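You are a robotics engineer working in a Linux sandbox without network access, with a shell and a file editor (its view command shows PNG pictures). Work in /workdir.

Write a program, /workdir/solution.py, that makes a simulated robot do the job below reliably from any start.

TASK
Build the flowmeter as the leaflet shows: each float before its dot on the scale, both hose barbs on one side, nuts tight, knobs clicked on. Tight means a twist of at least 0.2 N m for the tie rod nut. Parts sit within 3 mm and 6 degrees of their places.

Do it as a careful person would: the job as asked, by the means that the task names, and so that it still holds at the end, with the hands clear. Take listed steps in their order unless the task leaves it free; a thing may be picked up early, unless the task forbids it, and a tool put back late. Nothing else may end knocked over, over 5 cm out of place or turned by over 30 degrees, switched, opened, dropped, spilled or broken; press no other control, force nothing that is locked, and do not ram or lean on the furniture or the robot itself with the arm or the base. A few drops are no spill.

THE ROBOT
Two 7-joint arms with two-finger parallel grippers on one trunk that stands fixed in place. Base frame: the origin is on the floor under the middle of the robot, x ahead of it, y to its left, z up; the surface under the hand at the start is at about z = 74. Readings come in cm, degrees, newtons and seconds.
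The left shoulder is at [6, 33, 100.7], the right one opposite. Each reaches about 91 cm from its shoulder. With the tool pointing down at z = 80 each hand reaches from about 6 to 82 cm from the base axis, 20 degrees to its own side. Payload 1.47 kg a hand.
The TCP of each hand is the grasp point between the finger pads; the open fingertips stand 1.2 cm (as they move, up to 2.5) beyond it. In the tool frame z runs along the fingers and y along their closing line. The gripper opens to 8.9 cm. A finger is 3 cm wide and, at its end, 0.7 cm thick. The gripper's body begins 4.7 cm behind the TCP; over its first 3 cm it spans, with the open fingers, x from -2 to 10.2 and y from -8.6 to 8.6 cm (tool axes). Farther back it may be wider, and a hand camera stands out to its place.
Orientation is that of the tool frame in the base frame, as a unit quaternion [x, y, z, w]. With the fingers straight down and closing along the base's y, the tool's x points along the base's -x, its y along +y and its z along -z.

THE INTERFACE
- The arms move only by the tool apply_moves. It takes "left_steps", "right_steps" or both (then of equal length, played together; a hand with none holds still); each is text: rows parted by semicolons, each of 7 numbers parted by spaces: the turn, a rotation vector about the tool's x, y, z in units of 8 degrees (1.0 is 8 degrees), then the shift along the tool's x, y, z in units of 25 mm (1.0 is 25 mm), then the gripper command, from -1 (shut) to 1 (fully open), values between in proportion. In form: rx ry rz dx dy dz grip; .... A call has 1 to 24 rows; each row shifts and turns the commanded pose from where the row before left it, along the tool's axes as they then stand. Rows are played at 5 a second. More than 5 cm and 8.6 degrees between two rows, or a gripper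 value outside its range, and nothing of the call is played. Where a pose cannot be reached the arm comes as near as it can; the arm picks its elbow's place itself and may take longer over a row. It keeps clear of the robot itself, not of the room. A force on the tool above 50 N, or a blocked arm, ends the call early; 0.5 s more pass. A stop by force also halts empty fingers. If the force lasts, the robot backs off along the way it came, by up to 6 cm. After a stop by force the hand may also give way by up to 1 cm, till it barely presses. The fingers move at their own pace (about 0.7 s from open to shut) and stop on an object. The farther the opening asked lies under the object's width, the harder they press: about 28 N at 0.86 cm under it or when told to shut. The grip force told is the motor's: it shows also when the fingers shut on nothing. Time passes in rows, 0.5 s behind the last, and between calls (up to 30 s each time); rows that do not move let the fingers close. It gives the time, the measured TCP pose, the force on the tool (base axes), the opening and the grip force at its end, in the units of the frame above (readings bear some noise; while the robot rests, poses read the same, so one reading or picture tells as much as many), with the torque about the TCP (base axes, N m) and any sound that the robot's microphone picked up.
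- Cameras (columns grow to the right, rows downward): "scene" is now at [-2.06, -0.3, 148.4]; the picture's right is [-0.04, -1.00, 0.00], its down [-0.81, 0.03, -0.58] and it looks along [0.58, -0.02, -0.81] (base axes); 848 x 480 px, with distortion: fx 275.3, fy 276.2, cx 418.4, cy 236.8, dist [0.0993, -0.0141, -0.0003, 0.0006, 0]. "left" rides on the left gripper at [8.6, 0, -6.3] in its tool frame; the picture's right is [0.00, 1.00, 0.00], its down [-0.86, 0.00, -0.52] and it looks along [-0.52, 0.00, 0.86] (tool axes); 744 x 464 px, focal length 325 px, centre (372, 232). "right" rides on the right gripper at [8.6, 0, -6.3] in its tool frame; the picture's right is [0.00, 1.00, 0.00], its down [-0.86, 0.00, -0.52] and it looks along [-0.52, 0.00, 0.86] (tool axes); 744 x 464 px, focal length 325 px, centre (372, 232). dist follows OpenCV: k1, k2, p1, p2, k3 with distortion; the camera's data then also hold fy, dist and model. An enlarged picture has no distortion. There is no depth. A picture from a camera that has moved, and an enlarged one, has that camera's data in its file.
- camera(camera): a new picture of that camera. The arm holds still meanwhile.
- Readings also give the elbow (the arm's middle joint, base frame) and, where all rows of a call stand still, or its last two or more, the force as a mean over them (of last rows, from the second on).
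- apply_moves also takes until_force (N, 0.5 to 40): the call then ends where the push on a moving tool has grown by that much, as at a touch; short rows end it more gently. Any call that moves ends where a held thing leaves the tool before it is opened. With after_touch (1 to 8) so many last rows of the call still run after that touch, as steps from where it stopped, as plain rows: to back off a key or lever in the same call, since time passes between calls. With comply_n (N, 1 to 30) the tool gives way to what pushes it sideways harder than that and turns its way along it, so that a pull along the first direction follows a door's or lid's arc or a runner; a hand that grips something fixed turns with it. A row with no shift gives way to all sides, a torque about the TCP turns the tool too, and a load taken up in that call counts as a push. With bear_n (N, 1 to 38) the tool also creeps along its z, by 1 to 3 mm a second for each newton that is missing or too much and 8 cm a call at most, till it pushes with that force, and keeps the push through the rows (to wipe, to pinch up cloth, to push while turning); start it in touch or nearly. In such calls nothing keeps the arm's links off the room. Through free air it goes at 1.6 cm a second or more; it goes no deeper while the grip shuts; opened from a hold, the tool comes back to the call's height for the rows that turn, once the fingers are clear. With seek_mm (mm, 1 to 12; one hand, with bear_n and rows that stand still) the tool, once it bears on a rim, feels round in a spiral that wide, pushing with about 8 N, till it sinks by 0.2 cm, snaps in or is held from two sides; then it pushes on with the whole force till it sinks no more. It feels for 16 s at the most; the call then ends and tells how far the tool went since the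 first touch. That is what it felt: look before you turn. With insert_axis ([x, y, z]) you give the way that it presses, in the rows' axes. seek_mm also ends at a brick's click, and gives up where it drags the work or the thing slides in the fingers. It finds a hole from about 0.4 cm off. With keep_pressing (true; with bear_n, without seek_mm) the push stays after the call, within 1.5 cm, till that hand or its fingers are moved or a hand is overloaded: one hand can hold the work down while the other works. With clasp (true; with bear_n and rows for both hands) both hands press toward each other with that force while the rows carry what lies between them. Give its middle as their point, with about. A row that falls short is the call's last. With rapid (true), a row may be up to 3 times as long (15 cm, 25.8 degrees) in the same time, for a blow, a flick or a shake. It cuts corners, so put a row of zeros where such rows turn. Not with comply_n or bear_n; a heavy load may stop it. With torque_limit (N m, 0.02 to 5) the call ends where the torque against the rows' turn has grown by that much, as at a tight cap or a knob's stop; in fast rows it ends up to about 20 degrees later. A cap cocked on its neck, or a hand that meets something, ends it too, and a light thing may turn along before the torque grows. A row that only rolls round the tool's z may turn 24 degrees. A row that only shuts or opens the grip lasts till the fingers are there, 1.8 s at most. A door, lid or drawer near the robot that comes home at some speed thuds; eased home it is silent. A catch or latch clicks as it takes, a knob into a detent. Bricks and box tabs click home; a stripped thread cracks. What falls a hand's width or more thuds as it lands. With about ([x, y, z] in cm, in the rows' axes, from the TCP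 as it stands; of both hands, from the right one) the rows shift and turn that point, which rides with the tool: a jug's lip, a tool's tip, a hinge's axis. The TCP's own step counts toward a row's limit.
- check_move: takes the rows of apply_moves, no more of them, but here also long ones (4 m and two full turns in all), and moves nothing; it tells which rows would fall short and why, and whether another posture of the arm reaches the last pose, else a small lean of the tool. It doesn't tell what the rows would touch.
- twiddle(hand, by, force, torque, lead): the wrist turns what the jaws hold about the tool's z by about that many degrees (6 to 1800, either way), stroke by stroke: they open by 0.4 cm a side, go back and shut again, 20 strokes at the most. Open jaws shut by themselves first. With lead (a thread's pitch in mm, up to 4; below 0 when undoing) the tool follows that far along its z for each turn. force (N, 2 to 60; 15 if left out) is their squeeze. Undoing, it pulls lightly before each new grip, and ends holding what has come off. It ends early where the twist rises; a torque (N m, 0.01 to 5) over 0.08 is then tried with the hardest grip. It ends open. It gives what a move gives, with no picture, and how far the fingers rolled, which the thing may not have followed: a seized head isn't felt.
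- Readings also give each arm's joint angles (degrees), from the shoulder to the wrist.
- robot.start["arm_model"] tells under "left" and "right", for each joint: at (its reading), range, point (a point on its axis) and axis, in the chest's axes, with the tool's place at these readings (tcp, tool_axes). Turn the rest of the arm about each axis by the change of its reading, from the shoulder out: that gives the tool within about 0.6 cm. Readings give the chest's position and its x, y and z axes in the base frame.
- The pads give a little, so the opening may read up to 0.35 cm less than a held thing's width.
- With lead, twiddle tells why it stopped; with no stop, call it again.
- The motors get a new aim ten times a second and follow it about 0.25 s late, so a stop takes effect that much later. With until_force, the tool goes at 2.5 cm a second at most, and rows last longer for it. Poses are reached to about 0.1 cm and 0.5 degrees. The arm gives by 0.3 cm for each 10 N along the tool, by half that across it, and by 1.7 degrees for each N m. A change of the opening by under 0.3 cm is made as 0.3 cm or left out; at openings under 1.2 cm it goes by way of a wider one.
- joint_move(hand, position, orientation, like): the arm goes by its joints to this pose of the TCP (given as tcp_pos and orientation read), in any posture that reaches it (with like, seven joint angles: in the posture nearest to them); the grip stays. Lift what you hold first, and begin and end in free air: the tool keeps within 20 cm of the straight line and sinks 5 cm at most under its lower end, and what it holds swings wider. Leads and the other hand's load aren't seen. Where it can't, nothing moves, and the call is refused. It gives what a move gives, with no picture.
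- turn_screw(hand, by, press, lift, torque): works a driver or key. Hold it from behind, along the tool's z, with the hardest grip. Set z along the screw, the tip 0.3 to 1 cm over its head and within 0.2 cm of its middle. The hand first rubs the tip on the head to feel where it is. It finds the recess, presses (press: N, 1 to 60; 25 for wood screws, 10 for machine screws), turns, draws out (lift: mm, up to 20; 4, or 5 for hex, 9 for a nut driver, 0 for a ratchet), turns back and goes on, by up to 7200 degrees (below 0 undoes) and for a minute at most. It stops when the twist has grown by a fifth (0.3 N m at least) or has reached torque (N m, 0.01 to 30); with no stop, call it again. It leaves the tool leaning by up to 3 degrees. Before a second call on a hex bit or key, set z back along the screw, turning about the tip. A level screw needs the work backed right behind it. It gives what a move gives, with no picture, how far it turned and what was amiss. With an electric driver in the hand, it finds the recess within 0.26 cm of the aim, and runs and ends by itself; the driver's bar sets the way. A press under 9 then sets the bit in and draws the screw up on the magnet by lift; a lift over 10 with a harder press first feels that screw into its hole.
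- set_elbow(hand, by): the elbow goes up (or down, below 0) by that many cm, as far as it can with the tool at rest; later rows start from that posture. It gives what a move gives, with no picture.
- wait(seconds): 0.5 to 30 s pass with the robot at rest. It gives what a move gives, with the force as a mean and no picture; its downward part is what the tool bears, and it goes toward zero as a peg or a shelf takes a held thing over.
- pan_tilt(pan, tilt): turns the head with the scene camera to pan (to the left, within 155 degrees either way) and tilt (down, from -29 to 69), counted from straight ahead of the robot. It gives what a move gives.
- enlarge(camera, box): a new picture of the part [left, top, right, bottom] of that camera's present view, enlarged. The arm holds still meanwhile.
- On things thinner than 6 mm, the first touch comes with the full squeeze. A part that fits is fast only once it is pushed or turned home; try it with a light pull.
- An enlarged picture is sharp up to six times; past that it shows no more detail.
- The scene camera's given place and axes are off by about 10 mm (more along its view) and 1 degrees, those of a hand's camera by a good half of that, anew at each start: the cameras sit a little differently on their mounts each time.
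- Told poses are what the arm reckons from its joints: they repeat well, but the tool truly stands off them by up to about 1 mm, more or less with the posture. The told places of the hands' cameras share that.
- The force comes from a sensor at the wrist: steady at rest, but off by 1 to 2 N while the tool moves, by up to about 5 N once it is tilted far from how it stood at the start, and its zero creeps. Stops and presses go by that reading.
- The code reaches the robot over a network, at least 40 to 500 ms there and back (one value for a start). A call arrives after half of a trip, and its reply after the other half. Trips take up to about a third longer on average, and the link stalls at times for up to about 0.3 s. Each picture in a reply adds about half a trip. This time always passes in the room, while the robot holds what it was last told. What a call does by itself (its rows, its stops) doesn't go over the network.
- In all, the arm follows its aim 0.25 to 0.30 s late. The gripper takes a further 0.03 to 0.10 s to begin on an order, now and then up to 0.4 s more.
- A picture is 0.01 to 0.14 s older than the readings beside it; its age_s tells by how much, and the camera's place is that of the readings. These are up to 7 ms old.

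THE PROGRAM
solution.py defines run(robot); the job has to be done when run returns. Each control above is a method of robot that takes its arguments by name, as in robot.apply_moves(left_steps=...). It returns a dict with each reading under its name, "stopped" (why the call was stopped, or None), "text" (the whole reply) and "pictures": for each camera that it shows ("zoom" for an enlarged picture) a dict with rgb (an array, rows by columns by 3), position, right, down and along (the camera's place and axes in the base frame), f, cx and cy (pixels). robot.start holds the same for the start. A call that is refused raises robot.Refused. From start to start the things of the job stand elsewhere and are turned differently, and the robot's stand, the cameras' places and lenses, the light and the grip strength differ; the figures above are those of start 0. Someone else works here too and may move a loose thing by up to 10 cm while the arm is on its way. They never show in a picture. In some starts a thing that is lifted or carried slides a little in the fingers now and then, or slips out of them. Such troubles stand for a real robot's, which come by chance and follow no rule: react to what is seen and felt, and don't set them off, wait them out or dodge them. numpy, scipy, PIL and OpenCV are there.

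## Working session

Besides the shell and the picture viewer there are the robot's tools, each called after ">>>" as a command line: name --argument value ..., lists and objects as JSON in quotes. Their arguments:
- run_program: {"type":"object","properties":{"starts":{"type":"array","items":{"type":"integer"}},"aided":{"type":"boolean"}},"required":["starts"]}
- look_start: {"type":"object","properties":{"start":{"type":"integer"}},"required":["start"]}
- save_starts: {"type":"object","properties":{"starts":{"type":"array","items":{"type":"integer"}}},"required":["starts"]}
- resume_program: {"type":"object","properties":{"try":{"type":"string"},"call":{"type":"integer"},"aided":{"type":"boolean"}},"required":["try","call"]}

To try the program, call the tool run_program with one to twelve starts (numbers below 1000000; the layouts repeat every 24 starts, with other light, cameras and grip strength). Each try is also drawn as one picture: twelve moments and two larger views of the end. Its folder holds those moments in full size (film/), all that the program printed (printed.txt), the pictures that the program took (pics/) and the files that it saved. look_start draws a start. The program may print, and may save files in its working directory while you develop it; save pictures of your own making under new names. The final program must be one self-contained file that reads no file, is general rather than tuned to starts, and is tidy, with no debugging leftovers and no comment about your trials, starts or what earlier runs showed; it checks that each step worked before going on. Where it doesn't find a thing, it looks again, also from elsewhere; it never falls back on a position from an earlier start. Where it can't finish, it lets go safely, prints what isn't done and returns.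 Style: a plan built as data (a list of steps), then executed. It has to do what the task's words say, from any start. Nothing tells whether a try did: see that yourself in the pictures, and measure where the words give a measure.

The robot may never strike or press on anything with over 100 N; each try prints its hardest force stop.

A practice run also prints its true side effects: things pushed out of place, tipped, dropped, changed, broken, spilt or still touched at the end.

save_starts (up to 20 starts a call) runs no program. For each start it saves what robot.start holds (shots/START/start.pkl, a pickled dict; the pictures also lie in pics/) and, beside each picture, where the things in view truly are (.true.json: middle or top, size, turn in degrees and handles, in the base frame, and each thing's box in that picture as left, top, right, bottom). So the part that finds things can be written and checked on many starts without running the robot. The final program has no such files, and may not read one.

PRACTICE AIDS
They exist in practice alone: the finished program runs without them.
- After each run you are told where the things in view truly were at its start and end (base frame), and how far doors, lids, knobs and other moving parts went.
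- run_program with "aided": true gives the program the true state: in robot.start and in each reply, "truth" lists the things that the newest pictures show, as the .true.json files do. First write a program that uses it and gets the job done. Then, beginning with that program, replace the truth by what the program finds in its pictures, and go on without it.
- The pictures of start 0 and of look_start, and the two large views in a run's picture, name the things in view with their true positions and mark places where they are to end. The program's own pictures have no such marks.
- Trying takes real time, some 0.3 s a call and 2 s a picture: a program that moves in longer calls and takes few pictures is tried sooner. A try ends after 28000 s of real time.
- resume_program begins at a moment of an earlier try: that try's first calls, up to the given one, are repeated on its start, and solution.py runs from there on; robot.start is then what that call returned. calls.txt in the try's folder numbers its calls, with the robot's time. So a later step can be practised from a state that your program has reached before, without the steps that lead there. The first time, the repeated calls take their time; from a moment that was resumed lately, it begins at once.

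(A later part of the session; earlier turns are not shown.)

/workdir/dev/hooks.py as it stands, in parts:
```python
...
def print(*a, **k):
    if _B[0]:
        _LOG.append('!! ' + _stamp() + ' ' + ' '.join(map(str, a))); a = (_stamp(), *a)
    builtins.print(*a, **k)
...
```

>>> run_program --starts '[189,180,170,172,175,176,179,181,182,184,185,188]'

```text
start 189: the program ran to its end; ended at 1576 s after 578 calls; force stops 0; side effects: none; picture: runs/035_start189/film.png
truly, at the start (base frame, cm): flowmeter base middle [80.3, -5.9, 82.2], turned -79.0 degrees; seal cup middle [57.6, -21.0, 75.1], turned -138.0 degrees; flow tube middle [74.1, 28.6, 80.7], turned -90.0 degrees; blue float middle [57.1, 35.1, 75.1], turned 32.0 degrees; float stop middle [54.6, 18.1, 74.9], turned 157.0 degrees; seal cup middle [59.1, -7.7, 75.1], turned 125.0 degrees; flow tube middle [74.1, 22.1, 80.7], turned -90.0 degrees; red float middle [76.3, 36.5, 75.1], turned -126.0 degrees; float stop middle [57.2, -13.1, 74.9], turned -146.0 degrees; seal cup middle [68.2, -44.7, 75.1], turned 35.0 degrees; flow tube middle [74.1, 15.6, 80.7], turned -90.0 degrees; gold float middle [80.7, 29.3, 75.1], turned 42.0 degrees; float stop middle [65.6, 34.7, 74.9], turned -22.0 degrees; scale plate middle [79.5, -29.7, 79.9], turned -98.0 degrees; tube guard middle [74.0, -28.9, 79.9], turned -98.0 degrees; valve block middle [60.8, 4.6, 75.9], turned 23.0 degrees
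truly, at the end (base frame, cm): flowmeter base middle [62.4, -7.8, 82.2], turned -64.0 degrees; seal cup middle [62.2, -7.3, 77.3], turned -110.0 degrees; flow tube middle [60.6, -3.9, 81.8], turned -155.0 degrees; blue float middle [60.6, -3.9, 80.3], turned -12.0 degrees; seal cup middle [63.8, -10.7, 77.3], turned 94.0 degrees; flow tube middle [62.2, -7.3, 81.8], turned -139.0 degrees; red float middle [62.2, -7.3, 80.3], turned 172.0 degrees; seal cup middle [60.6, -3.9, 77.3], turned 177.0 degrees; flow tube middle [63.8, -10.7, 81.8], turned -124.0 degrees; gold float middle [63.8, -10.7, 80.3], turned 30.0 degrees; scale plate middle [64.7, -6.2, 81.5], turned -65.0 degrees; tube guard middle [59.8, -8.6, 81.5], turned -64.0 degrees; valve block middle [62.7, -8.2, 89.2], turned -64.0 degrees; tie rod nut middle [58.7, -0.1, 90.4], turned -176.0 degrees; tie rod nut middle [65.6, -14.5, 90.4], turned -126.0 degrees; valve knob middle [63.9, -10.8, 91.0], turned 3.0 degrees
float 3: the fingers did not close on the gold float
The flowmeter is built.

start 180: the program ran to its end; ended at 1467 s after 502 calls; force stops 0; side effects: none; picture: runs/035_start180/film.png
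truly, at the start (base frame, cm): flowmeter base middle [64.2, 9.5, 82.2], turned 84.0 degrees; seal cup middle [46.0, -32.5, 75.1], turned -112.0 degrees; flow tube middle [65.0, 39.0, 80.7], turned -90.0 degrees; blue float middle [72.7, 27.6, 75.1], turned -143.0 degrees; float stop middle [55.2, 18.2, 74.9], turned 115.0 degrees; seal cup middle [51.6, -10.5, 75.1], turned 79.0 degrees; flow tube middle [65.0, 32.5, 80.7], turned -90.0 degrees; red float middle [61.8, -7.1, 75.1], turned -38.0 degrees; float stop middle [45.3, 47.5, 74.9], turned 133.0 degrees; seal cup middle [63.9, -14.9, 75.1], turned 49.0 degrees; flow tube middle [65.0, 26.0, 80.7], turned -90.0 degrees; gold float middle [43.8, 11.8, 75.1], turned -68.0 degrees; float stop middle [42.2, 20.4, 74.9], turned -129.0 degrees; scale plate middle [73.0, -24.1, 79.9], turned -59.0 degrees; tube guard middle [68.2, -27.1, 79.9], turned -59.0 degrees; valve block middle [50.7, 3.6, 75.9], turned -80.0 degrees
truly, at the end (base frame, cm): flowmeter base middle [56.6, 8.7, 82.2], turned 41.0 degrees; seal cup middle [56.2, 8.4, 77.3], turned -96.0 degrees; blue float middle [53.3, 5.9, 80.3], turned -164.0 degrees; seal cup middle [53.4, 5.9, 77.3], turned -107.0 degrees; flow tube middle [53.4, 5.8, 81.8], turned -48.0 degrees; scale plate middle [54.4, 10.4, 81.5], turned 41.0 degrees; tube guard middle [58.0, 6.4, 81.5], turned 41.0 degrees; valve block middle [57.0, 9.1, 89.2], turned 41.0 degrees; tie rod nut middle [62.3, 13.7, 90.4], turned 84.0 degrees; tie rod nut middle [50.3, 3.1, 90.4], turned -39.0 degrees; valve knob middle [53.4, 5.9, 91.0], turned -111.0 degrees; valve knob middle [59.1, 10.9, 91.0], turned -12.0 degrees; valve knob middle [56.2, 8.4, 91.0], turned -167.0 degrees
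The flowmeter is built.

start 170: the program ran to its end; ended at 1294 s after 467 calls; force stops 0; side effects: none; picture: runs/035_start170/film.png
truly, at the start (base frame, cm): flowmeter base middle [61.3, 1.3, 82.2], turned -4.0 degrees; seal cup middle [51.0, 10.7, 75.1], turned -175.0 degrees; flow tube middle [54.4, 43.9, 80.7], turned -91.0 degrees; blue float middle [33.8, 34.4, 75.1], turned -45.0 degrees; float stop middle [61.6, 18.9, 74.9], turned -86.0 degrees; seal cup middle [70.6, -13.4, 75.1], turned -168.0 degrees; flow tube middle [54.2, 37.4, 80.7], turned -91.0 degrees; red float middle [61.0, 49.2, 75.1], turned -52.0 degrees; float stop middle [63.1, 11.6, 74.9], turned 56.0 degrees; seal cup middle [39.0, -8.2, 75.1], turned 172.0 degrees; flow tube middle [54.0, 30.9, 80.7], turned -91.0 degrees; gold float middle [50.1, 23.7, 75.1], turned 149.0 degrees; float stop middle [59.9, 23.8, 74.9], turned 179.0 degrees; scale plate middle [64.8, -17.5, 79.9], turned -92.0 degrees; tube guard middle [59.2, -17.3, 79.9], turned -92.0 degrees; valve block middle [37.3, 14.4, 75.9], turned -96.0 degrees
truly, at the end (base frame, cm): flowmeter base middle [54.1, 2.5, 82.2], turned -1.0 degrees; seal cup middle [53.5, 2.5, 77.3], turned 164.0 degrees; flow tube middle [53.5, 2.5, 81.8], turned -136.0 degrees; blue float middle [49.6, 2.7, 80.3], turned -77.0 degrees; float stop middle [49.7, 2.6, 87.3], turned -102.0 degrees; seal cup middle [57.4, 2.4, 77.3], turned 134.0 degrees; flow tube middle [49.7, 2.6, 81.8], turned -106.0 degrees; red float middle [53.5, 2.5, 80.3], turned -92.0 degrees; float stop middle [53.5, 2.5, 87.3], turned 26.0 degrees; seal cup middle [49.7, 2.6, 77.3], turned -118.0 degrees; flow tube middle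 [57.4, 2.4, 81.8], turned -121.0 degrees; gold float middle [57.5, 2.4, 80.3], turned 134.0 degrees; float stop middle [57.4, 2.4, 87.3], turned 148.0 degrees; scale plate middle [53.5, 5.2, 81.5], turned -1.0 degrees; tube guard middle [53.5, -0.2, 81.5], turned -1.0 degrees; valve block middle [54.6, 2.5, 89.2], turned -1.0 degrees
The flowmeter is built.

start 172: the program ran to its end; ended at 1420 s after 541 calls; force stops 0; side effects: none; picture: runs/035_start172/film.png
truly, at the start (base frame, cm): flowmeter base middle [67.8, 7.9, 82.2], turned -119.0 degrees; seal cup middle [79.0, -22.9, 75.1], turned 155.0 degrees; flow tube middle [62.1, 39.6, 80.7], turned -91.0 degrees; blue float middle [52.7, 16.1, 75.1], turned 87.0 degrees; float stop middle [74.7, 24.1, 74.9], turned -64.0 degrees; seal cup middle [47.1, -32.5, 75.1], turned 153.0 degrees; flow tube middle [61.9, 33.1, 80.7], turned -91.0 degrees; red float middle [53.0, 21.5, 75.1], turned -157.0 degrees; float stop middle [83.6, 22.0, 74.9], turned -168.0 degrees; seal cup middle [72.5, -39.4, 75.1], turned 87.0 degrees; flow tube middle [61.8, 26.6, 80.7], turned -91.0 degrees; gold float middle [46.3, 19.9, 75.1], turned 138.0 degrees; float stop middle [59.1, 52.6, 74.9], turned -125.0 degrees; scale plate middle [69.8, -14.1, 79.9], turned -56.0 degrees; tube guard middle [65.2, -17.2, 79.9], turned -56.0 degrees; valve block middle [48.0, 5.2, 75.9], turned -88.0 degrees
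truly, at the end (base frame, cm): flowmeter base middle [56.4, 6.4, 82.2], turned -152.0 degrees; seal cup middle [53.5, 4.9, 77.3], turned -113.0 degrees; flow tube middle [60.2, 8.4, 81.8], turned 104.0 degrees; flow tube middle [56.8, 6.6, 81.8], turned -122.0 degrees; red float middle [56.8, 6.7, 80.3], turned -176.0 degrees; seal cup middle [56.8, 6.6, 77.3], turned -107.0 degrees; flow tube middle [53.5, 5.0, 81.8], turned -92.0 degrees; gold float middle [53.5, 5.0, 80.3], turned 102.0 degrees; scale plate middle [58.1, 4.3, 81.5], turned -152.0 degrees; tube guard middle [55.5, 9.0, 81.5], turned -152.0 degrees; valve block middle [56.0, 6.2, 89.2], turned -152.0 degrees; tie rod nut middle [63.9, 10.4, 90.4], turned 100.0 degrees; tie rod nut middle [49.8, 2.9, 90.4], turned 90.0 degrees; valve knob middle [60.2, 8.5, 91.0], turned -23.0 degrees; valve knob middle [53.5, 4.9, 91.0], turned -63.0 degrees; valve knob middle [56.9, 6.7, 91.0], turned -83.0 degrees
The flowmeter is built.

start 175: the program ran to its end; ended at 1474 s after 557 calls; force stops 0; side effects: none; picture: runs/035_start175/film.png
truly, at the start (base frame, cm): flowmeter base middle [70.1, 2.5, 82.2], turned -169.0 degrees; seal cup middle [54.9, -6.3, 75.1], turned 178.0 degrees; flow tube middle [63.5, 28.4, 80.7], turned -95.0 degrees; blue float middle [71.6, 36.1, 75.1], turned -44.0 degrees; float stop middle [76.3, 17.4, 74.9], turned -89.0 degrees; seal cup middle [73.8, -14.0, 75.1], turned -45.0 degrees; flow tube middle [62.9, 21.9, 80.7], turned -95.0 degrees; red float middle [70.0, 39.2, 75.1], turned 106.0 degrees; float stop middle [44.2, 37.3, 74.9], turned -51.0 degrees; seal cup middle [83.8, -31.4, 75.1], turned 0.0 degrees; flow tube middle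 [62.4, 15.4, 80.7], turned -95.0 degrees; gold float middle [72.5, 29.7, 75.1], turned 155.0 degrees; float stop middle [41.5, 24.4, 74.9], turned 57.0 degrees; scale plate middle [68.7, -26.9, 79.9], turned -93.0 degrees; tube guard middle [63.1, -26.6, 79.9], turned -93.0 degrees; valve block middle [46.8, -6.4, 75.9], turned -72.0 degrees
truly, at the end (base frame, cm): flowmeter base middle [61.0, -3.3, 82.2], turned -101.0 degrees; seal cup middle [61.8, 0.9, 77.3], turned 168.0 degrees; flow tube middle [61.1, -2.9, 81.8], turned -161.0 degrees; blue float middle [61.9, 0.9, 80.3], turned -78.0 degrees; seal cup middle [61.0, -2.9, 77.3], turned -115.0 degrees; flow tube middle [61.9, 0.9, 81.8], turned -176.0 degrees; red float middle [61.1, -2.9, 80.3], turned 36.0 degrees; seal cup middle [60.4, -6.6, 77.3], turned -42.0 degrees; flow tube middle [60.4, -6.6, 81.8], turned -154.0 degrees; gold float middle [60.3, -6.6, 80.3], turned 168.0 degrees; scale plate middle [63.7, -3.4, 81.5], turned -101.0 degrees; tube guard middle [58.4, -2.3, 81.5], turned -101.0 degrees; valve block middle [60.9, -3.8, 89.2], turned -101.0 degrees; tie rod nut middle [62.6, 5.0, 90.4], turned -159.0 degrees; tie rod nut middle [59.6, -10.7, 90.4], turned 67.0 degrees; valve knob middle [61.1, -2.9, 91.0], turned 3.0 degrees
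knob 1: the right hand did not arrive: stopped in row 16 (right hand): the held thing left the tool; the commanded pose is now the measured one
The flowmeter is built.

start 176: the program ran to its end; ended at 1371 s after 469 calls; force stops 0; side effects: none; picture: runs/035_start176/film.png
truly, at the start (base frame, cm): flowmeter base middle [61.9, -0.9, 82.2], turned -94.0 degrees; seal cup middle [73.4, -3.3, 75.1], turned 54.0 degrees; flow tube middle [59.7, 31.4, 80.7], turned -87.0 degrees; blue float middle [50.7, 11.4, 75.1], turned -6.0 degrees; float stop middle [67.6, 13.9, 74.9], turned -93.0 degrees; seal cup middle [50.2, -32.0, 75.1], turned 96.0 degrees; flow tube middle [60.1, 24.9, 80.7], turned -87.0 degrees; red float middle [38.4, -5.3, 75.1], turned 109.0 degrees; float stop middle [69.2, 22.6, 74.9], turned 137.0 degrees; seal cup middle [41.9, -36.9, 75.1], turned 151.0 degrees; flow tube middle [60.5, 18.4, 80.7], turned -87.0 degrees; gold float middle [38.4, 2.4, 75.1], turned -110.0 degrees; float stop middle [56.7, -17.5, 74.9], turned -30.0 degrees; scale plate middle [69.6, -32.4, 79.9], turned -85.0 degrees; tube guard middle [64.0, -32.9, 79.9], turned -85.0 degrees; valve block middle [43.3, -2.2, 75.9], turned -95.0 degrees
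truly, at the end (base frame, cm): flowmeter base middle [58.2, -0.7, 82.2], turned -70.0 degrees; seal cup middle [59.4, -3.8, 77.3], turned -58.0 degrees; flow tube middle [56.9, 3.4, 81.8], turned -160.0 degrees; blue float middle [56.9, 3.4, 80.3], turned 86.0 degrees; float stop middle [58.0, -0.3, 87.3], turned -88.0 degrees; seal cup middle [58.1, -0.3, 77.3], turned 120.0 degrees; flow tube middle [58.1, -0.3, 81.8], turned -115.0 degrees; red float middle [58.0, -0.3, 80.3], turned 142.0 degrees; float stop middle [56.8, 3.4, 87.3], turned 110.0 degrees; seal cup middle [56.8, 3.4, 77.3], turned 128.0 degrees; flow tube middle [59.4, -3.8, 81.8], turned -101.0 degrees; gold float middle [59.4, -3.8, 80.3], turned -33.0 degrees; float stop middle [59.4, -3.8, 87.3], turned 49.0 degrees; scale plate middle [60.7, 0.6, 81.5], turned -70.0 degrees; tube guard middle [55.5, -1.0, 81.5], turned -70.0 degrees; valve block middle [58.4, -1.1, 89.2], turned -71.0 degrees
The flowmeter is built.

start 179: the program ran to its end; ended at 1864 s after 683 calls; force stops 0; side effects: none; picture: runs/035_start179/film.png
truly, at the start (base frame, cm): flowmeter base middle [62.3, 14.0, 82.2], turned 88.0 degrees; seal cup middle [43.6, -19.1, 75.1], turned -60.0 degrees; flow tube middle [63.2, 43.6, 80.7], turned -91.0 degrees; blue float middle [44.8, 19.9, 75.1], turned -108.0 degrees; float stop middle [72.7, 6.2, 74.9], turned 109.0 degrees; seal cup middle [49.7, -25.1, 75.1], turned 138.0 degrees; flow tube middle [63.1, 37.1, 80.7], turned -91.0 degrees; red float middle [73.0, 21.7, 75.1], turned 97.0 degrees; float stop middle [72.3, 34.9, 74.9], turned 18.0 degrees; seal cup middle [79.9, -18.7, 75.1], turned -76.0 degrees; flow tube middle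 [63.0, 30.6, 80.7], turned -91.0 degrees; gold float middle [62.0, 56.2, 75.1], turned 172.0 degrees; float stop middle [68.3, 45.7, 74.9], turned -62.0 degrees; scale plate middle [64.3, -18.8, 79.9], turned -77.0 degrees; tube guard middle [58.8, -20.0, 79.9], turned -77.0 degrees; valve block middle [48.8, 4.5, 75.9], turned 120.0 degrees
truly, at the end (base frame, cm): flowmeter base middle [56.2, 6.2, 82.2], turned 57.0 degrees; seal cup middle [53.8, 2.5, 77.3], turned 149.0 degrees; flow tube middle [53.8, 2.5, 81.8], turned -48.0 degrees; scale plate middle [53.6, 7.2, 81.5], turned 57.0 degrees; tube guard middle [58.1, 4.2, 81.5], turned 56.0 degrees; valve block middle [56.4, 6.6, 89.2], turned 56.0 degrees; tie rod nut middle [60.3, 12.4, 90.4], turned -30.0 degrees; tie rod nut middle [51.5, -0.9, 90.4], turned -42.0 degrees; valve knob middle [53.8, 2.6, 91.0], turned -119.0 degrees; valve knob middle [55.9, 5.8, 91.0], turned -91.0 degrees; valve knob middle [58.0, 8.9, 91.0], turned 134.0 degrees
float 3: the left hand did not arrive: stopped in row 11 (left hand): the held thing left the tool; the commanded pose is now the measured one
nut 1: the right hand did not arrive: stopped in row 17 (right hand): the held thing left the tool; the commanded pose is now the measured one
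nut 1: the right hand did not arrive: stopped in row 10 (right hand): the held thing left the tool; the commanded pose is now the measured one
nut 2: there was no way to take the nut as it lay
nut 2: there was no way to take the nut as it lay
knob 2: the right hand did not arrive: stopped in row 13 (right hand): the held thing left the tool; the commanded pose is now the measured one
The flowmeter is built.

start 181: the program ran to its end; ended at 2232 s after 556 calls; force stops 0; side effects: fm head on the floor; picture: runs/035_start181/film.png
truly, at the start (base frame, cm): flowmeter base middle [58.6, -5.0, 82.2], turned -161.0 degrees; seal cup middle [56.2, -44.6, 75.1], turned -54.0 degrees; flow tube middle [55.2, 29.7, 80.7], turned -95.0 degrees; blue float middle [67.0, 8.6, 75.1], turned -75.0 degrees; float stop middle [40.2, 37.1, 74.9], turned 133.0 degrees; seal cup middle [48.2, -19.6, 75.1], turned -168.0 degrees; flow tube middle [54.7, 23.2, 80.7], turned -95.0 degrees; red float middle [34.2, 29.1, 75.1], turned 60.0 degrees; float stop middle [72.4, 7.8, 74.9], turned -121.0 degrees; seal cup middle [34.8, -31.0, 75.1], turned 84.0 degrees; flow tube middle [54.1, 16.7, 80.7], turned -95.0 degrees; gold float middle [69.6, 22.6, 75.1], turned 116.0 degrees; float stop middle [68.7, 32.6, 74.9], turned 92.0 degrees; scale plate middle [68.3, -27.8, 79.9], turned -120.0 degrees; tube guard middle [63.5, -25.0, 79.9], turned -120.0 degrees; valve block middle [36.1, 0.5, 75.9], turned 88.0 degrees
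truly, at the end (base frame, cm): flowmeter base middle [52.1, -5.5, 82.2], turned -175.0 degrees; seal cup middle [56.3, -5.2, 77.3], turned 151.0 degrees; flow tube middle [48.8, -5.7, 81.8], turned -115.0 degrees; blue float middle [56.3, -5.3, 80.3], turned -115.0 degrees; float stop middle [52.6, -5.5, 87.3], turned 63.0 degrees; seal cup middle [52.6, -5.5, 77.3], turned -120.0 degrees; flow tube middle [56.4, -5.2, 81.8], turned 95.0 degrees; red float middle [52.7, -5.4, 80.3], turned 44.0 degrees; float stop middle [48.8, -5.7, 87.3], turned -86.0 degrees; seal cup middle [48.8, -5.7, 77.3], turned 137.0 degrees; flow tube middle [52.6, -5.5, 81.8], turned -115.0 degrees; gold float middle [48.7, -5.8, 80.3], turned 84.0 degrees; float stop middle [56.4, -5.2, 87.3], turned 51.0 degrees; scale plate middle [52.7, -8.2, 81.5], turned -175.0 degrees; tube guard middle [52.4, -2.7, 81.5], turned -175.0 degrees; valve block middle [-43.9, -82.1, 1.6], turned 143.0 degrees
valve block: the valve block has slipped out of the fingers
valve block: no valve block is to be found
valve block: no valve block is to be found
valve block: no valve block is to be found
valve block: no valve block is to be found
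valve block: no valve block is to be found
Not done: valve block, nut 1, nut 2, knob 1, knob 2, knob 3, stand back

start 182: the program ran to its end; ended at 1317 s after 507 calls; force stops 0; side effects: none; picture: runs/035_start182/film.png
truly, at the start (base frame, cm): flowmeter base middle [69.1, -4.3, 82.2], turned -10.0 degrees; seal cup middle [63.5, -52.0, 75.1], turned 88.0 degrees; flow tube middle [66.9, 24.0, 80.7], turned -90.0 degrees; blue float middle [49.3, -11.2, 75.1], turned -18.0 degrees; float stop middle [76.6, 17.2, 74.9], turned -93.0 degrees; seal cup middle [78.6, -35.0, 75.1], turned 77.0 degrees; flow tube middle [66.9, 17.5, 80.7], turned -90.0 degrees; red float middle [54.1, 35.6, 75.1], turned 1.0 degrees; float stop middle [43.6, 22.6, 74.9], turned -68.0 degrees; seal cup middle [60.6, -35.8, 75.1], turned -80.0 degrees; flow tube middle [66.9, 11.0, 80.7], turned -90.0 degrees; gold float middle [53.6, 31.1, 75.1], turned -158.0 degrees; float stop middle [69.6, -14.2, 74.9], turned -114.0 degrees; scale plate middle [78.0, -23.2, 79.9], turned -67.0 degrees; tube guard middle [72.9, -25.4, 79.9], turned -67.0 degrees; valve block middle [46.1, 7.2, 75.9], turned 98.0 degrees
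truly, at the end (base frame, cm): flowmeter base middle [55.8, -10.1, 82.2], turned 20.0 degrees; seal cup middle [51.7, -11.6, 77.3], turned 50.0 degrees; flow tube middle [51.7, -11.6, 81.8], turned -70.0 degrees; blue float middle [51.7, -11.5, 80.3], turned -2.0 degrees; float stop middle [58.9, -9.0, 87.3], turned -86.0 degrees; seal cup middle [58.9, -9.0, 77.3], turned 96.0 degrees; flow tube middle [55.4, -10.3, 81.8], turned -99.0 degrees; red float middle [55.5, -10.3, 80.3], turned -47.0 degrees; float stop middle [55.4, -10.3, 87.3], turned -32.0 degrees; seal cup middle [55.4, -10.3, 77.3], turned -25.0 degrees; flow tube middle [58.9, -9.0, 81.8], turned -114.0 degrees; gold float middle [58.9, -9.0, 80.3], turned -159.0 degrees; float stop middle [51.8, -11.6, 87.3], turned -124.0 degrees; scale plate middle [54.3, -7.8, 81.5], turned 20.0 degrees; tube guard middle [56.2, -12.9, 81.5], turned 20.0 degrees; valve block middle [56.3, -10.0, 89.2], turned 20.0 degrees
float stop 1: the fingers did not close on the float stop
The flowmeter is built.

start 184: the program ran to its end; ended at 1295 s after 486 calls; force stops 0; side effects: none; picture: runs/035_start184/film.png
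truly, at the start (base frame, cm): flowmeter base middle [49.7, -42.0, 82.2], turned -127.0 degrees; seal cup middle [30.1, -79.0, 75.1], turned 90.0 degrees; flow tube middle [80.9, -18.6, 80.7], turned -135.0 degrees; blue float middle [35.6, -35.3, 75.1], turned -148.0 degrees; float stop middle [63.3, -6.2, 74.9], turned 167.0 degrees; seal cup middle [14.5, -62.6, 75.1], turned 47.0 degrees; flow tube middle [76.3, -23.2, 80.7], turned -135.0 degrees; red float middle [69.7, -41.3, 75.1], turned 53.0 degrees; float stop middle [65.1, -46.8, 74.9], turned -154.0 degrees; seal cup middle [51.4, -57.0, 75.1], turned -29.0 degrees; flow tube middle [71.7, -27.8, 80.7], turned -135.0 degrees; gold float middle [49.2, -22.9, 75.1], turned 60.0 degrees; float stop middle [55.5, -60.0, 74.9], turned -71.0 degrees; scale plate middle [34.8, -60.5, 79.9], turned -115.0 degrees; tube guard middle [29.7, -58.1, 79.9], turned -115.0 degrees; valve block middle [43.2, -34.4, 75.9], turned -135.0 degrees
truly, at the end (base frame, cm): flowmeter base middle [49.7, -42.1, 82.2], turned -126.0 degrees; seal cup middle [49.9, -41.6, 77.3], turned 113.0 degrees; flow tube middle [47.8, -44.7, 81.8], turned 99.0 degrees; blue float middle [52.2, -38.7, 80.3], turned 167.0 degrees; float stop middle [47.7, -44.7, 87.3], turned 129.0 degrees; seal cup middle [47.7, -44.8, 77.3], turned 129.0 degrees; flow tube middle [49.9, -41.6, 81.8], turned 99.0 degrees; red float middle [49.9, -41.6, 80.3], turned 73.0 degrees; float stop middle [52.3, -38.6, 87.3], turned -174.0 degrees; seal cup middle [52.2, -38.6, 77.3], turned -109.0 degrees; flow tube middle [52.2, -38.6, 81.8], turned -109.0 degrees; gold float middle [47.8, -44.8, 80.3], turned 13.0 degrees; scale plate middle [52.1,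 -43.3, 81.5], turned -126.0 degrees; tube guard middle [48.0, -40.3, 81.5], turned -126.0 degrees; valve block middle [49.4, -42.5, 89.2], turned -126.0 degrees; tie rod nut middle [54.7, -35.2, 90.4], turned 150.0 degrees
knob 3: the knob does not go in
The flowmeter is built.

start 185: the program ran to its end; ended at 2217 s after 759 calls; force stops 0; side effects: fm nut1 on the floor; picture: runs/035_start185/film.png
truly, at the start (base frame, cm): flowmeter base middle [46.6, -7.8, 82.2], turned -90.0 degrees; seal cup middle [34.3, -30.9, 75.1], turned 90.0 degrees; flow tube middle [46.8, 25.4, 80.7], turned -92.0 degrees; blue float middle [42.3, 5.6, 75.1], turned -96.0 degrees; float stop middle [56.8, 32.3, 74.9], turned -76.0 degrees; seal cup middle [61.2, -14.4, 75.1], turned -47.0 degrees; flow tube middle [46.6, 18.9, 80.7], turned -92.0 degrees; red float middle [37.4, 7.0, 75.1], turned -88.0 degrees; float stop middle [27.8, 33.5, 74.9], turned 138.0 degrees; seal cup middle [46.2, -24.3, 75.1], turned -43.0 degrees; flow tube middle [46.3, 12.4, 80.7], turned -92.0 degrees; gold float middle [34.7, 41.0, 75.1], turned 11.0 degrees; float stop middle [59.6, -3.0, 74.9], turned 68.0 degrees; scale plate middle [61.7, -26.0, 79.9], turned -100.0 degrees; tube guard middle [56.2, -25.0, 79.9], turned -100.0 degrees; valve block middle [34.7, -12.4, 75.9], turned 95.0 degrees
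truly, at the end (base frame, cm): flowmeter base middle [46.6, -7.8, 82.2], turned -90.0 degrees; seal cup middle [46.6, -11.1, 77.3], turned 91.0 degrees; flow tube middle [46.6, -11.1, 81.8], turned -164.0 degrees; blue float middle [46.5, -3.4, 80.3], turned -124.0 degrees; seal cup middle [46.6, -3.5, 77.3], turned 150.0 degrees; flow tube middle [46.6, -7.2, 81.8], turned -135.0 degrees; red float middle [46.7, -7.3, 80.3], turned -113.0 degrees; seal cup middle [46.6, -7.3, 77.3], turned -44.0 degrees; flow tube middle [46.6, -3.5, 81.8], turned -150.0 degrees; gold float middle [46.5, -11.2, 80.3], turned -27.0 degrees; scale plate middle [49.3, -7.4, 81.5], turned -90.0 degrees; tube guard middle [43.9, -7.2, 81.5], turned -90.0 degrees; valve block middle [46.6, -8.3, 89.2], turned -90.0 degrees; tie rod nut middle [-57.3, -89.1, 0.7], turned 39.0 degrees; tie rod nut middle [46.5, 0.7, 90.4], turned 122.0 degrees; valve knob middle [29.1, -23.7, 74.9], turned -138.0 degrees
float stop 3: there is no free way for the hand
float stop 3: there is no free way for the hand
nut 1: the fingers met something on their way to the nut
nut 2: there was no way to take the nut as it lay
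nut 2: no nut is to be found
nut 2: no nut is to be found
nut 2: no nut is to be found
nut 2: no nut is to be found
nut 2: no nut is to be found
nut 2: no nut is to be found
nut 2: no nut is to be found
nut 2: no nut is to be found
nut 2: no nut is to be found
nut 2: no nut is to be found
nut 2: there was no way to take the nut as it lay
Not done: nut 2, knob 1, knob 2, knob 3, stand back

start 188: the program ran to its end; ended at 1516 s after 593 calls; force stops 0; side effects: none; picture: runs/035_start188/film.png
truly, at the start (base frame, cm): flowmeter base middle [52.2, -11.6, 82.2], turned -89.0 degrees; seal cup middle [33.8, -39.5, 75.1], turned 127.0 degrees; flow tube middle [51.6, 17.9, 80.7], turned -92.0 degrees; blue float middle [58.1, 3.1, 75.1], turned 20.0 degrees; float stop middle [36.3, 26.3, 74.9], turned -31.0 degrees; seal cup middle [29.2, -48.3, 75.1], turned -19.0 degrees; flow tube middle [51.4, 11.4, 80.7], turned -92.0 degrees; red float middle [60.9, -3.7, 75.1], turned 41.0 degrees; float stop middle [27.6, -19.3, 74.9], turned -20.0 degrees; seal cup middle [61.3, -20.5, 75.1], turned -161.0 degrees; flow tube middle [51.1, 4.9, 80.7], turned -92.0 degrees; gold float middle [29.4, 6.1, 75.1], turned -30.0 degrees; float stop middle [59.6, 26.9, 74.9], turned 66.0 degrees; scale plate middle [57.4, -43.4, 79.9], turned -90.0 degrees; tube guard middle [51.8, -43.4, 79.9], turned -90.0 degrees; valve block middle [41.4, -23.6, 75.9], turned -79.0 degrees
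truly, at the end (base frame, cm): flowmeter base middle [52.3, -11.6, 82.2], turned -88.0 degrees; seal cup middle [52.2, -11.2, 77.3], turned -165.0 degrees; flow tube middle [52.4, -15.0, 81.8], turned 121.0 degrees; blue float middle [52.2, -7.4, 80.3], turned -31.0 degrees; seal cup middle [52.4, -14.9, 77.3], turned 56.0 degrees; flow tube middle [52.2, -11.2, 81.8], turned -118.0 degrees; red float middle [52.2, -11.1, 80.3], turned 95.0 degrees; seal cup middle [52.1, -7.4, 77.3], turned 53.0 degrees; flow tube middle [52.1, -7.3, 81.8], turned -119.0 degrees; gold float middle [52.3, -14.9, 80.3], turned -26.0 degrees; scale plate middle [55.0, -11.0, 81.5], turned -88.0 degrees; tube guard middle [49.6, -11.3, 81.5], turned -89.0 degrees; valve block middle [52.3, -12.2, 89.2], turned -89.0 degrees; tie rod nut middle [52.5, -19.1, 90.4], turned 73.0 degrees; tie rod nut middle [52.0, -3.1, 90.4], turned 155.0 degrees; valve knob middle [52.1, -7.4, 91.0], turned -115.0 degrees
nut 2: the right hand did not arrive: stopped in row 8 (right hand): the held thing left the tool; the commanded pose is now the measured one
nut 2: the nut has slipped out of the fingers
nut 2: the right hand did not arrive: stopped in row 6 (right hand): the held thing left the tool; the commanded pose is now the measured one
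nut 2: the right hand did not arrive: it fell short
knob 2: the right hand did not arrive: stopped in row 17 (right hand): the held thing left the tool; the commanded pose is now the measured one
The flowmeter is built.
```

```bash
cd /workdir; cp solution.py old/solution_035.py; cp -r src old/src_035; ls runs/035_start181 runs/035_start181/film; cat runs/035_start181/printed.txt; grep -n "" runs/035_start181/calls.txt | sed -n '1,5p;300,400p' | cut -c1-260
```

```text
runs/035_start181:
calls.txt
film
film.png
pics
printed.txt
solution.py

runs/035_start181/film:
00_0s.png
01_55s.png
02_119s.png
03_177s.png
04_289s.png
05_457s.png
06_708s.png
07_971s.png
08_1235s.png
09_1463s.png
10_1838s.png
11_2232s.png
valve block: the valve block has slipped out of the fingers
valve block: no valve block is to be found
valve block: no valve block is to be found
valve block: no valve block is to be found
valve block: no valve block is to be found
valve block: no valve block is to be found
Not done: valve block, nut 1, nut 2, knob 1, knob 2, knob 3, stand back
1:1 0.2 s camera
2:2 2.6 s apply_moves
3:3 2.9 s enlarge
4:4 3.5 s camera
5:5 5.8 s apply_moves
300:300 684.5 s apply_moves
301:301 685.5 s apply_moves
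302:302 687.9 s apply_moves
303:303 691.6 s apply_moves
304:304 694.7 s apply_moves
305:305 697.7 s apply_moves
306:306 699.1 s apply_moves
307:307 701.1 s apply_moves
308:308 704.5 s apply_moves
309:309 704.8 s camera
310:310 707.6 s camera
311:311 711.7 s apply_moves
312:312 712.0 s camera
313:313 713.7 s apply_moves
314:314 716.3 s apply_moves
315:315 717.2 s apply_moves
316:316 718.3 s apply_moves
317:317 719.3 s apply_moves
318:318 721.0 s apply_moves
319:319 722.8 s apply_moves
320:320 724.6 s apply_moves
321:321 731.1 s apply_moves
322:322 733.5 s apply_moves
323:323 734.9 s set_elbow
324:324 740.0 s apply_moves
325:325 740.2 s camera
326:326 742.8 s apply_moves
327:327 743.0 s camera
328:328 745.7 s apply_moves
329:329 746.0 s camera
330:330 774.4 s apply_moves
331:331 774.7 s camera
332:332 807.2 s apply_moves
333:333 807.5 s camera
334:334 840.0 s apply_moves
335:335 840.2 s camera
336:336 872.8 s apply_moves
337:337 873.1 s camera
338:338 906.6 s apply_moves
339:339 906.9 s camera
340:340 910.5 s apply_moves
341:341 910.8 s camera
342:342 918.2 s apply_moves
343:343 919.5 s set_elbow
344:344 924.6 s apply_moves
345:345 924.9 s camera
346:346 929.4 s apply_moves
347:347 929.6 s camera
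348:348 935.5 s apply_moves
349:349 935.7 s camera
350:350 945.2 s apply_moves
351:351 947.0 s apply_moves
352:352 948.4 s set_elbow
353:353 952.6 s apply_moves
354:354 952.9 s camera
355:355 960.0 s apply_moves
356:356 960.3 s camera
357:357 971.1 s apply_moves
358:358 972.4 s set_elbow
359:359 978.1 s apply_moves
360:360 979.9 s apply_moves
361:361 980.1 s camera
362:362 982.6 s set_elbow
363:363 988.3 s apply_moves
364:364 989.3 s apply_moves
365:365 990.4 s set_elbow
366:366 995.4 s apply_moves
367:367 995.7 s camera
368:368 997.0 s set_elbow
369:369 1003.5 s apply_moves
370:370 1006.3 s apply_moves
371:371 1006.6 s camera
372:372 1009.8 s apply_moves
373:373 1010.1 s camera
374:374 1042.1 s apply_moves
375:375 1042.3 s camera
376:376 1074.9 s apply_moves
377:377 1075.1 s camera
378:378 1107.7 s apply_moves
379:379 1108.0 s camera
380:380 1140.7 s apply_moves
381:381 1141.0 s camera
382:382 1173.4 s apply_moves
383:383 1173.7 s camera
384:384 1177.3 s apply_moves
385:385 1177.6 s camera
386:386 1185.0 s apply_moves
387:387 1186.1 s set_elbow
388:388 1190.4 s apply_moves
389:389 1190.7 s camera
390:390 1196.0 s apply_moves
391:391 1196.3 s camera
392:392 1201.9 s apply_moves
393:393 1202.3 s camera
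394:394 1212.6 s apply_moves
395:395 1213.6 s apply_moves
396:396 1215.0 s set_elbow
397:397 1219.3 s apply_moves
398:398 1219.6 s camera
399:399 1227.8 s apply_moves
400:400 1228.0 s camera
```

View /workdir/runs/035_start181/film.png

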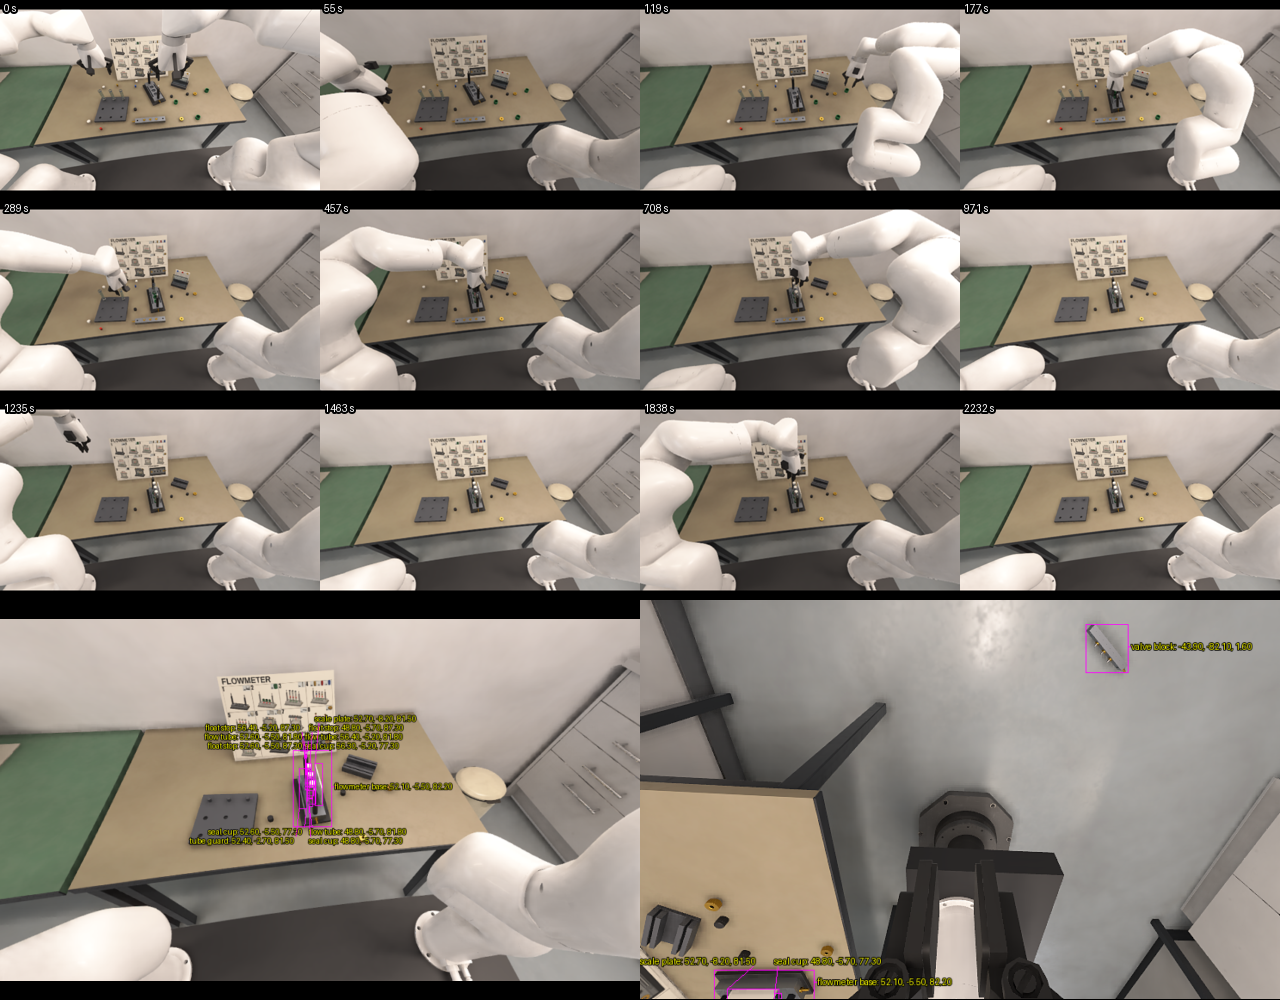

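View /workdir/runs/035_start185/film.png

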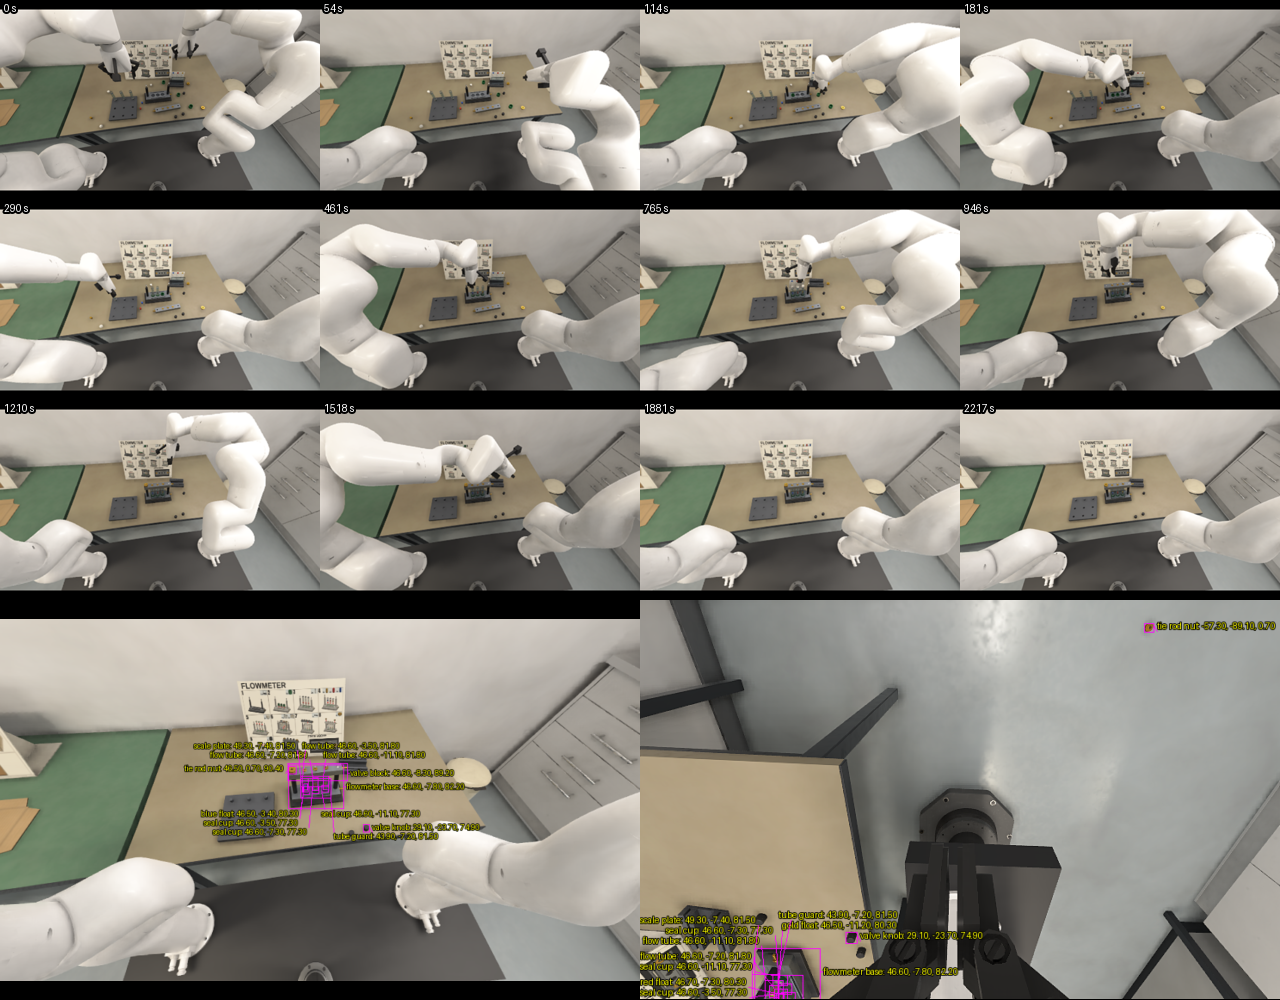

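```bash
cd /workdir && ls runs/035_start181/pics | head -5; python - <<'EOF'
import glob,os,re,json
for r,lo,hi in (('181',305,345),('185',370,560)):
    calls=[l.split() for l in open(f'runs/035_start{r}/calls.txt')]
    pcs=[int(c[0]) for c in calls if c[3] in('camera','enlarge')]
    files=[f for f in sorted(glob.glob(f'runs/035_start{r}/pics/*.png'),key=lambda f:int(os.path.basename(f).split('_')[0])) if not os.path.basename(f).startswith('000_')]
    print(len(pcs),len(files))
    for c,f in zip(pcs,files):
        if lo<=c<=hi:
            j=json.load(open(f[:-4]+'.json')); print(r,c,calls[c-1][1],os.path.basename(f),[round(x,1) for x in j['position']] if 'position' in j else j.keys())
EOF
```

```text
000_left.json
000_left.png
000_right.json
000_right.png
000_scene.json
162 162
181 309 704.8 354_right.png [58.9, -14.3, 98.2]
181 310 707.6 355_right.png [58.9, -14.3, 98.2]
181 312 712.0 358_right.png [36.0, -9.0, 87.6]
181 325 740.2 371_left.png [43.6, -3.7, 103.1]
181 327 743.0 373_left.png [36.1, -8.0, 106.9]
181 329 746.0 376_left.png [28.7, -3.8, 103.3]
181 331 774.7 378_left.png [50.2, -10.8, 103.3]
181 333 807.5 381_left.png [58.5, -8.4, 103.2]
181 335 840.2 383_left.png [60.7, -0.2, 103.3]
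181 337 873.1 386_left.png [54.9, 6.2, 103.2]
181 339 906.9 388_left.png [51.8, 20.7, 113.8]
181 341 910.8 390_left.png [57.5, 3.3, 113.7]
181 345 924.9 395_right.png [47.0, -22.1, 116.7]
231 231
185 370 859.4 421_zoom.png [66.4, -35.0, 86.5]
185 372 864.5 423_right.png [61.5, -42.8, 86.5]
185 373 865.0 424_zoom.png [61.5, -42.8, 86.5]
185 378 877.9 429_right.png [62.0, -42.7, 99.2]
185 380 882.0 431_right.png [65.4, -33.0, 113.7]
185 382 885.9 433_right.png [75.0, -14.4, 113.8]
185 384 890.8 435_right.png [53.2, -5.6, 116.4]
185 386 897.6 438_right.png [36.6, -50.5, 113.7]
185 388 906.0 440_right.png [53.1, 14.1, 116.4]
185 390 914.0 442_right.png [77.3, -32.9, 113.8]
185 394 929.8 446_left.png [47.0, 22.1, 116.2]
185 398 946.3 451_right.png [55.7, 1.1, 106.7]
185 400 948.9 453_right.png [54.0, -5.6, 102.6]
185 402 953.2 455_zoom.png [36.6, -46.5, 87.9]
185 412 973.7 465_right.png [50.8, -6.5, 102.0]
185 413 974.1 466_zoom.png [50.8, -6.5, 101.9]
185 425 1150.5 481_zoom.png [52.3, -5.6, 102.2]
185 429 1164.4 485_left.png [46.8, 12.8, 97.3]
185 435 1181.3 491_right.png [73.5, -15.1, 95.6]
185 436 1181.8 492_zoom.png [73.5, -15.1, 95.6]
185 438 1187.3 494_right.png [63.0, -13.1, 93.0]
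185 439 1187.8 495_zoom.png [63.0, -13.1, 93.1]
185 445 1210.3 502_right.png [66.9, -10.6, 99.2]
185 448 1219.5 505_right.png [66.5, -28.9, 91.8]
185 450 1222.6 507_right.png [66.8, -29.3, 99.3]
185 452 1227.7 509_right.png [77.3, -32.9, 113.7]
185 454 1232.9 511_right.png [44.6, 5.7, 116.5]
185 456 1238.1 513_right.png [53.9, -3.5, 102.2]
185 458 1240.7 515_right.png [53.5, -7.7, 102.2]
185 460 1243.5 517_right.png [65.5, -33.0, 113.5]
185 463 1257.3 520_left.png [70.3, 15.8, 116.0]
185 465 1264.3 522_left.png [56.3, -17.3, 113.8]
185 468 1273.6 525_left.png [58.6, 18.9, 116.4]
185 470 1281.8 528_left.png [41.4, 33.1, 113.7]
185 474 1299.4 532_right.png [75.1, -21.6, 99.2]
185 476 1302.9 534_right.png [77.4, -32.9, 113.8]
185 478 1307.4 536_right.png [53.3, -5.6, 116.5]
185 480 1312.2 538_right.png [36.1, -3.0, 116.4]
185 482 1320.7 540_right.png [74.9, -51.3, 113.8]
185 486 1336.6 544_left.png [75.1, 14.8, 113.5]
185 488 1343.8 546_left.png [53.2, 5.8, 116.3]
185 492 1361.0 551_right.png [54.3, -20.7, 101.9]
185 494 1363.6 553_right.png [46.0, -21.6, 102.2]
185 496 1367.7 555_right.png [48.7, -32.8, 116.4]
185 499 1380.0 558_right.png [71.0, -26.7, 99.5]
185 501 1384.4 560_right.png [77.5, -33.0, 113.6]
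185 503 1389.2 562_right.png [67.9, 2.7, 113.7]
185 505 1394.1 564_right.png [44.4, 5.5, 116.4]
185 507 1402.0 566_right.png [39.6, -7.3, 105.9]
185 509 1404.8 568_right.png [39.0, 2.7, 100.1]
185 511 1410.0 570_right.png [47.4, -43.9, 116.2]
185 515 1424.8 574_left.png [75.0, 14.6, 113.7]
185 517 1434.3 577_left.png [39.3, -24.5, 116.4]
185 519 1445.0 579_left.png [35.5, 25.0, 116.4]
185 523 1462.2 583_right.png [72.0, -16.0, 104.7]
185 525 1466.5 585_right.png [36.0, -2.9, 116.4]
185 527 1472.7 587_right.png [77.5, -32.7, 113.8]
185 529 1479.0 589_right.png [53.3, -5.7, 116.3]
185 531 1485.5 591_right.png [35.5, -40.9, 116.2]
185 535 1500.7 595_left.png [70.3, 15.9, 116.1]
185 537 1509.4 597_left.png [35.4, 25.0, 116.2]
185 539 1518.5 600_left.png [39.3, -24.5, 116.5]
185 546 1542.7 607_right.png [59.2, -11.7, 100.4]
185 548 1546.4 609_right.png [57.1, -19.2, 84.6]
185 551 1554.8 612_right.png [80.7, -22.7, 106.6]
185 553 1558.0 614_right.png [65.5, -32.8, 113.8]
185 555 1562.8 616_right.png [74.9, -14.7, 113.8]
185 557 1568.3 618_right.png [44.4, 5.5, 116.3]
185 559 1576.8 620_right.png [51.0, 1.9, 96.6]
```

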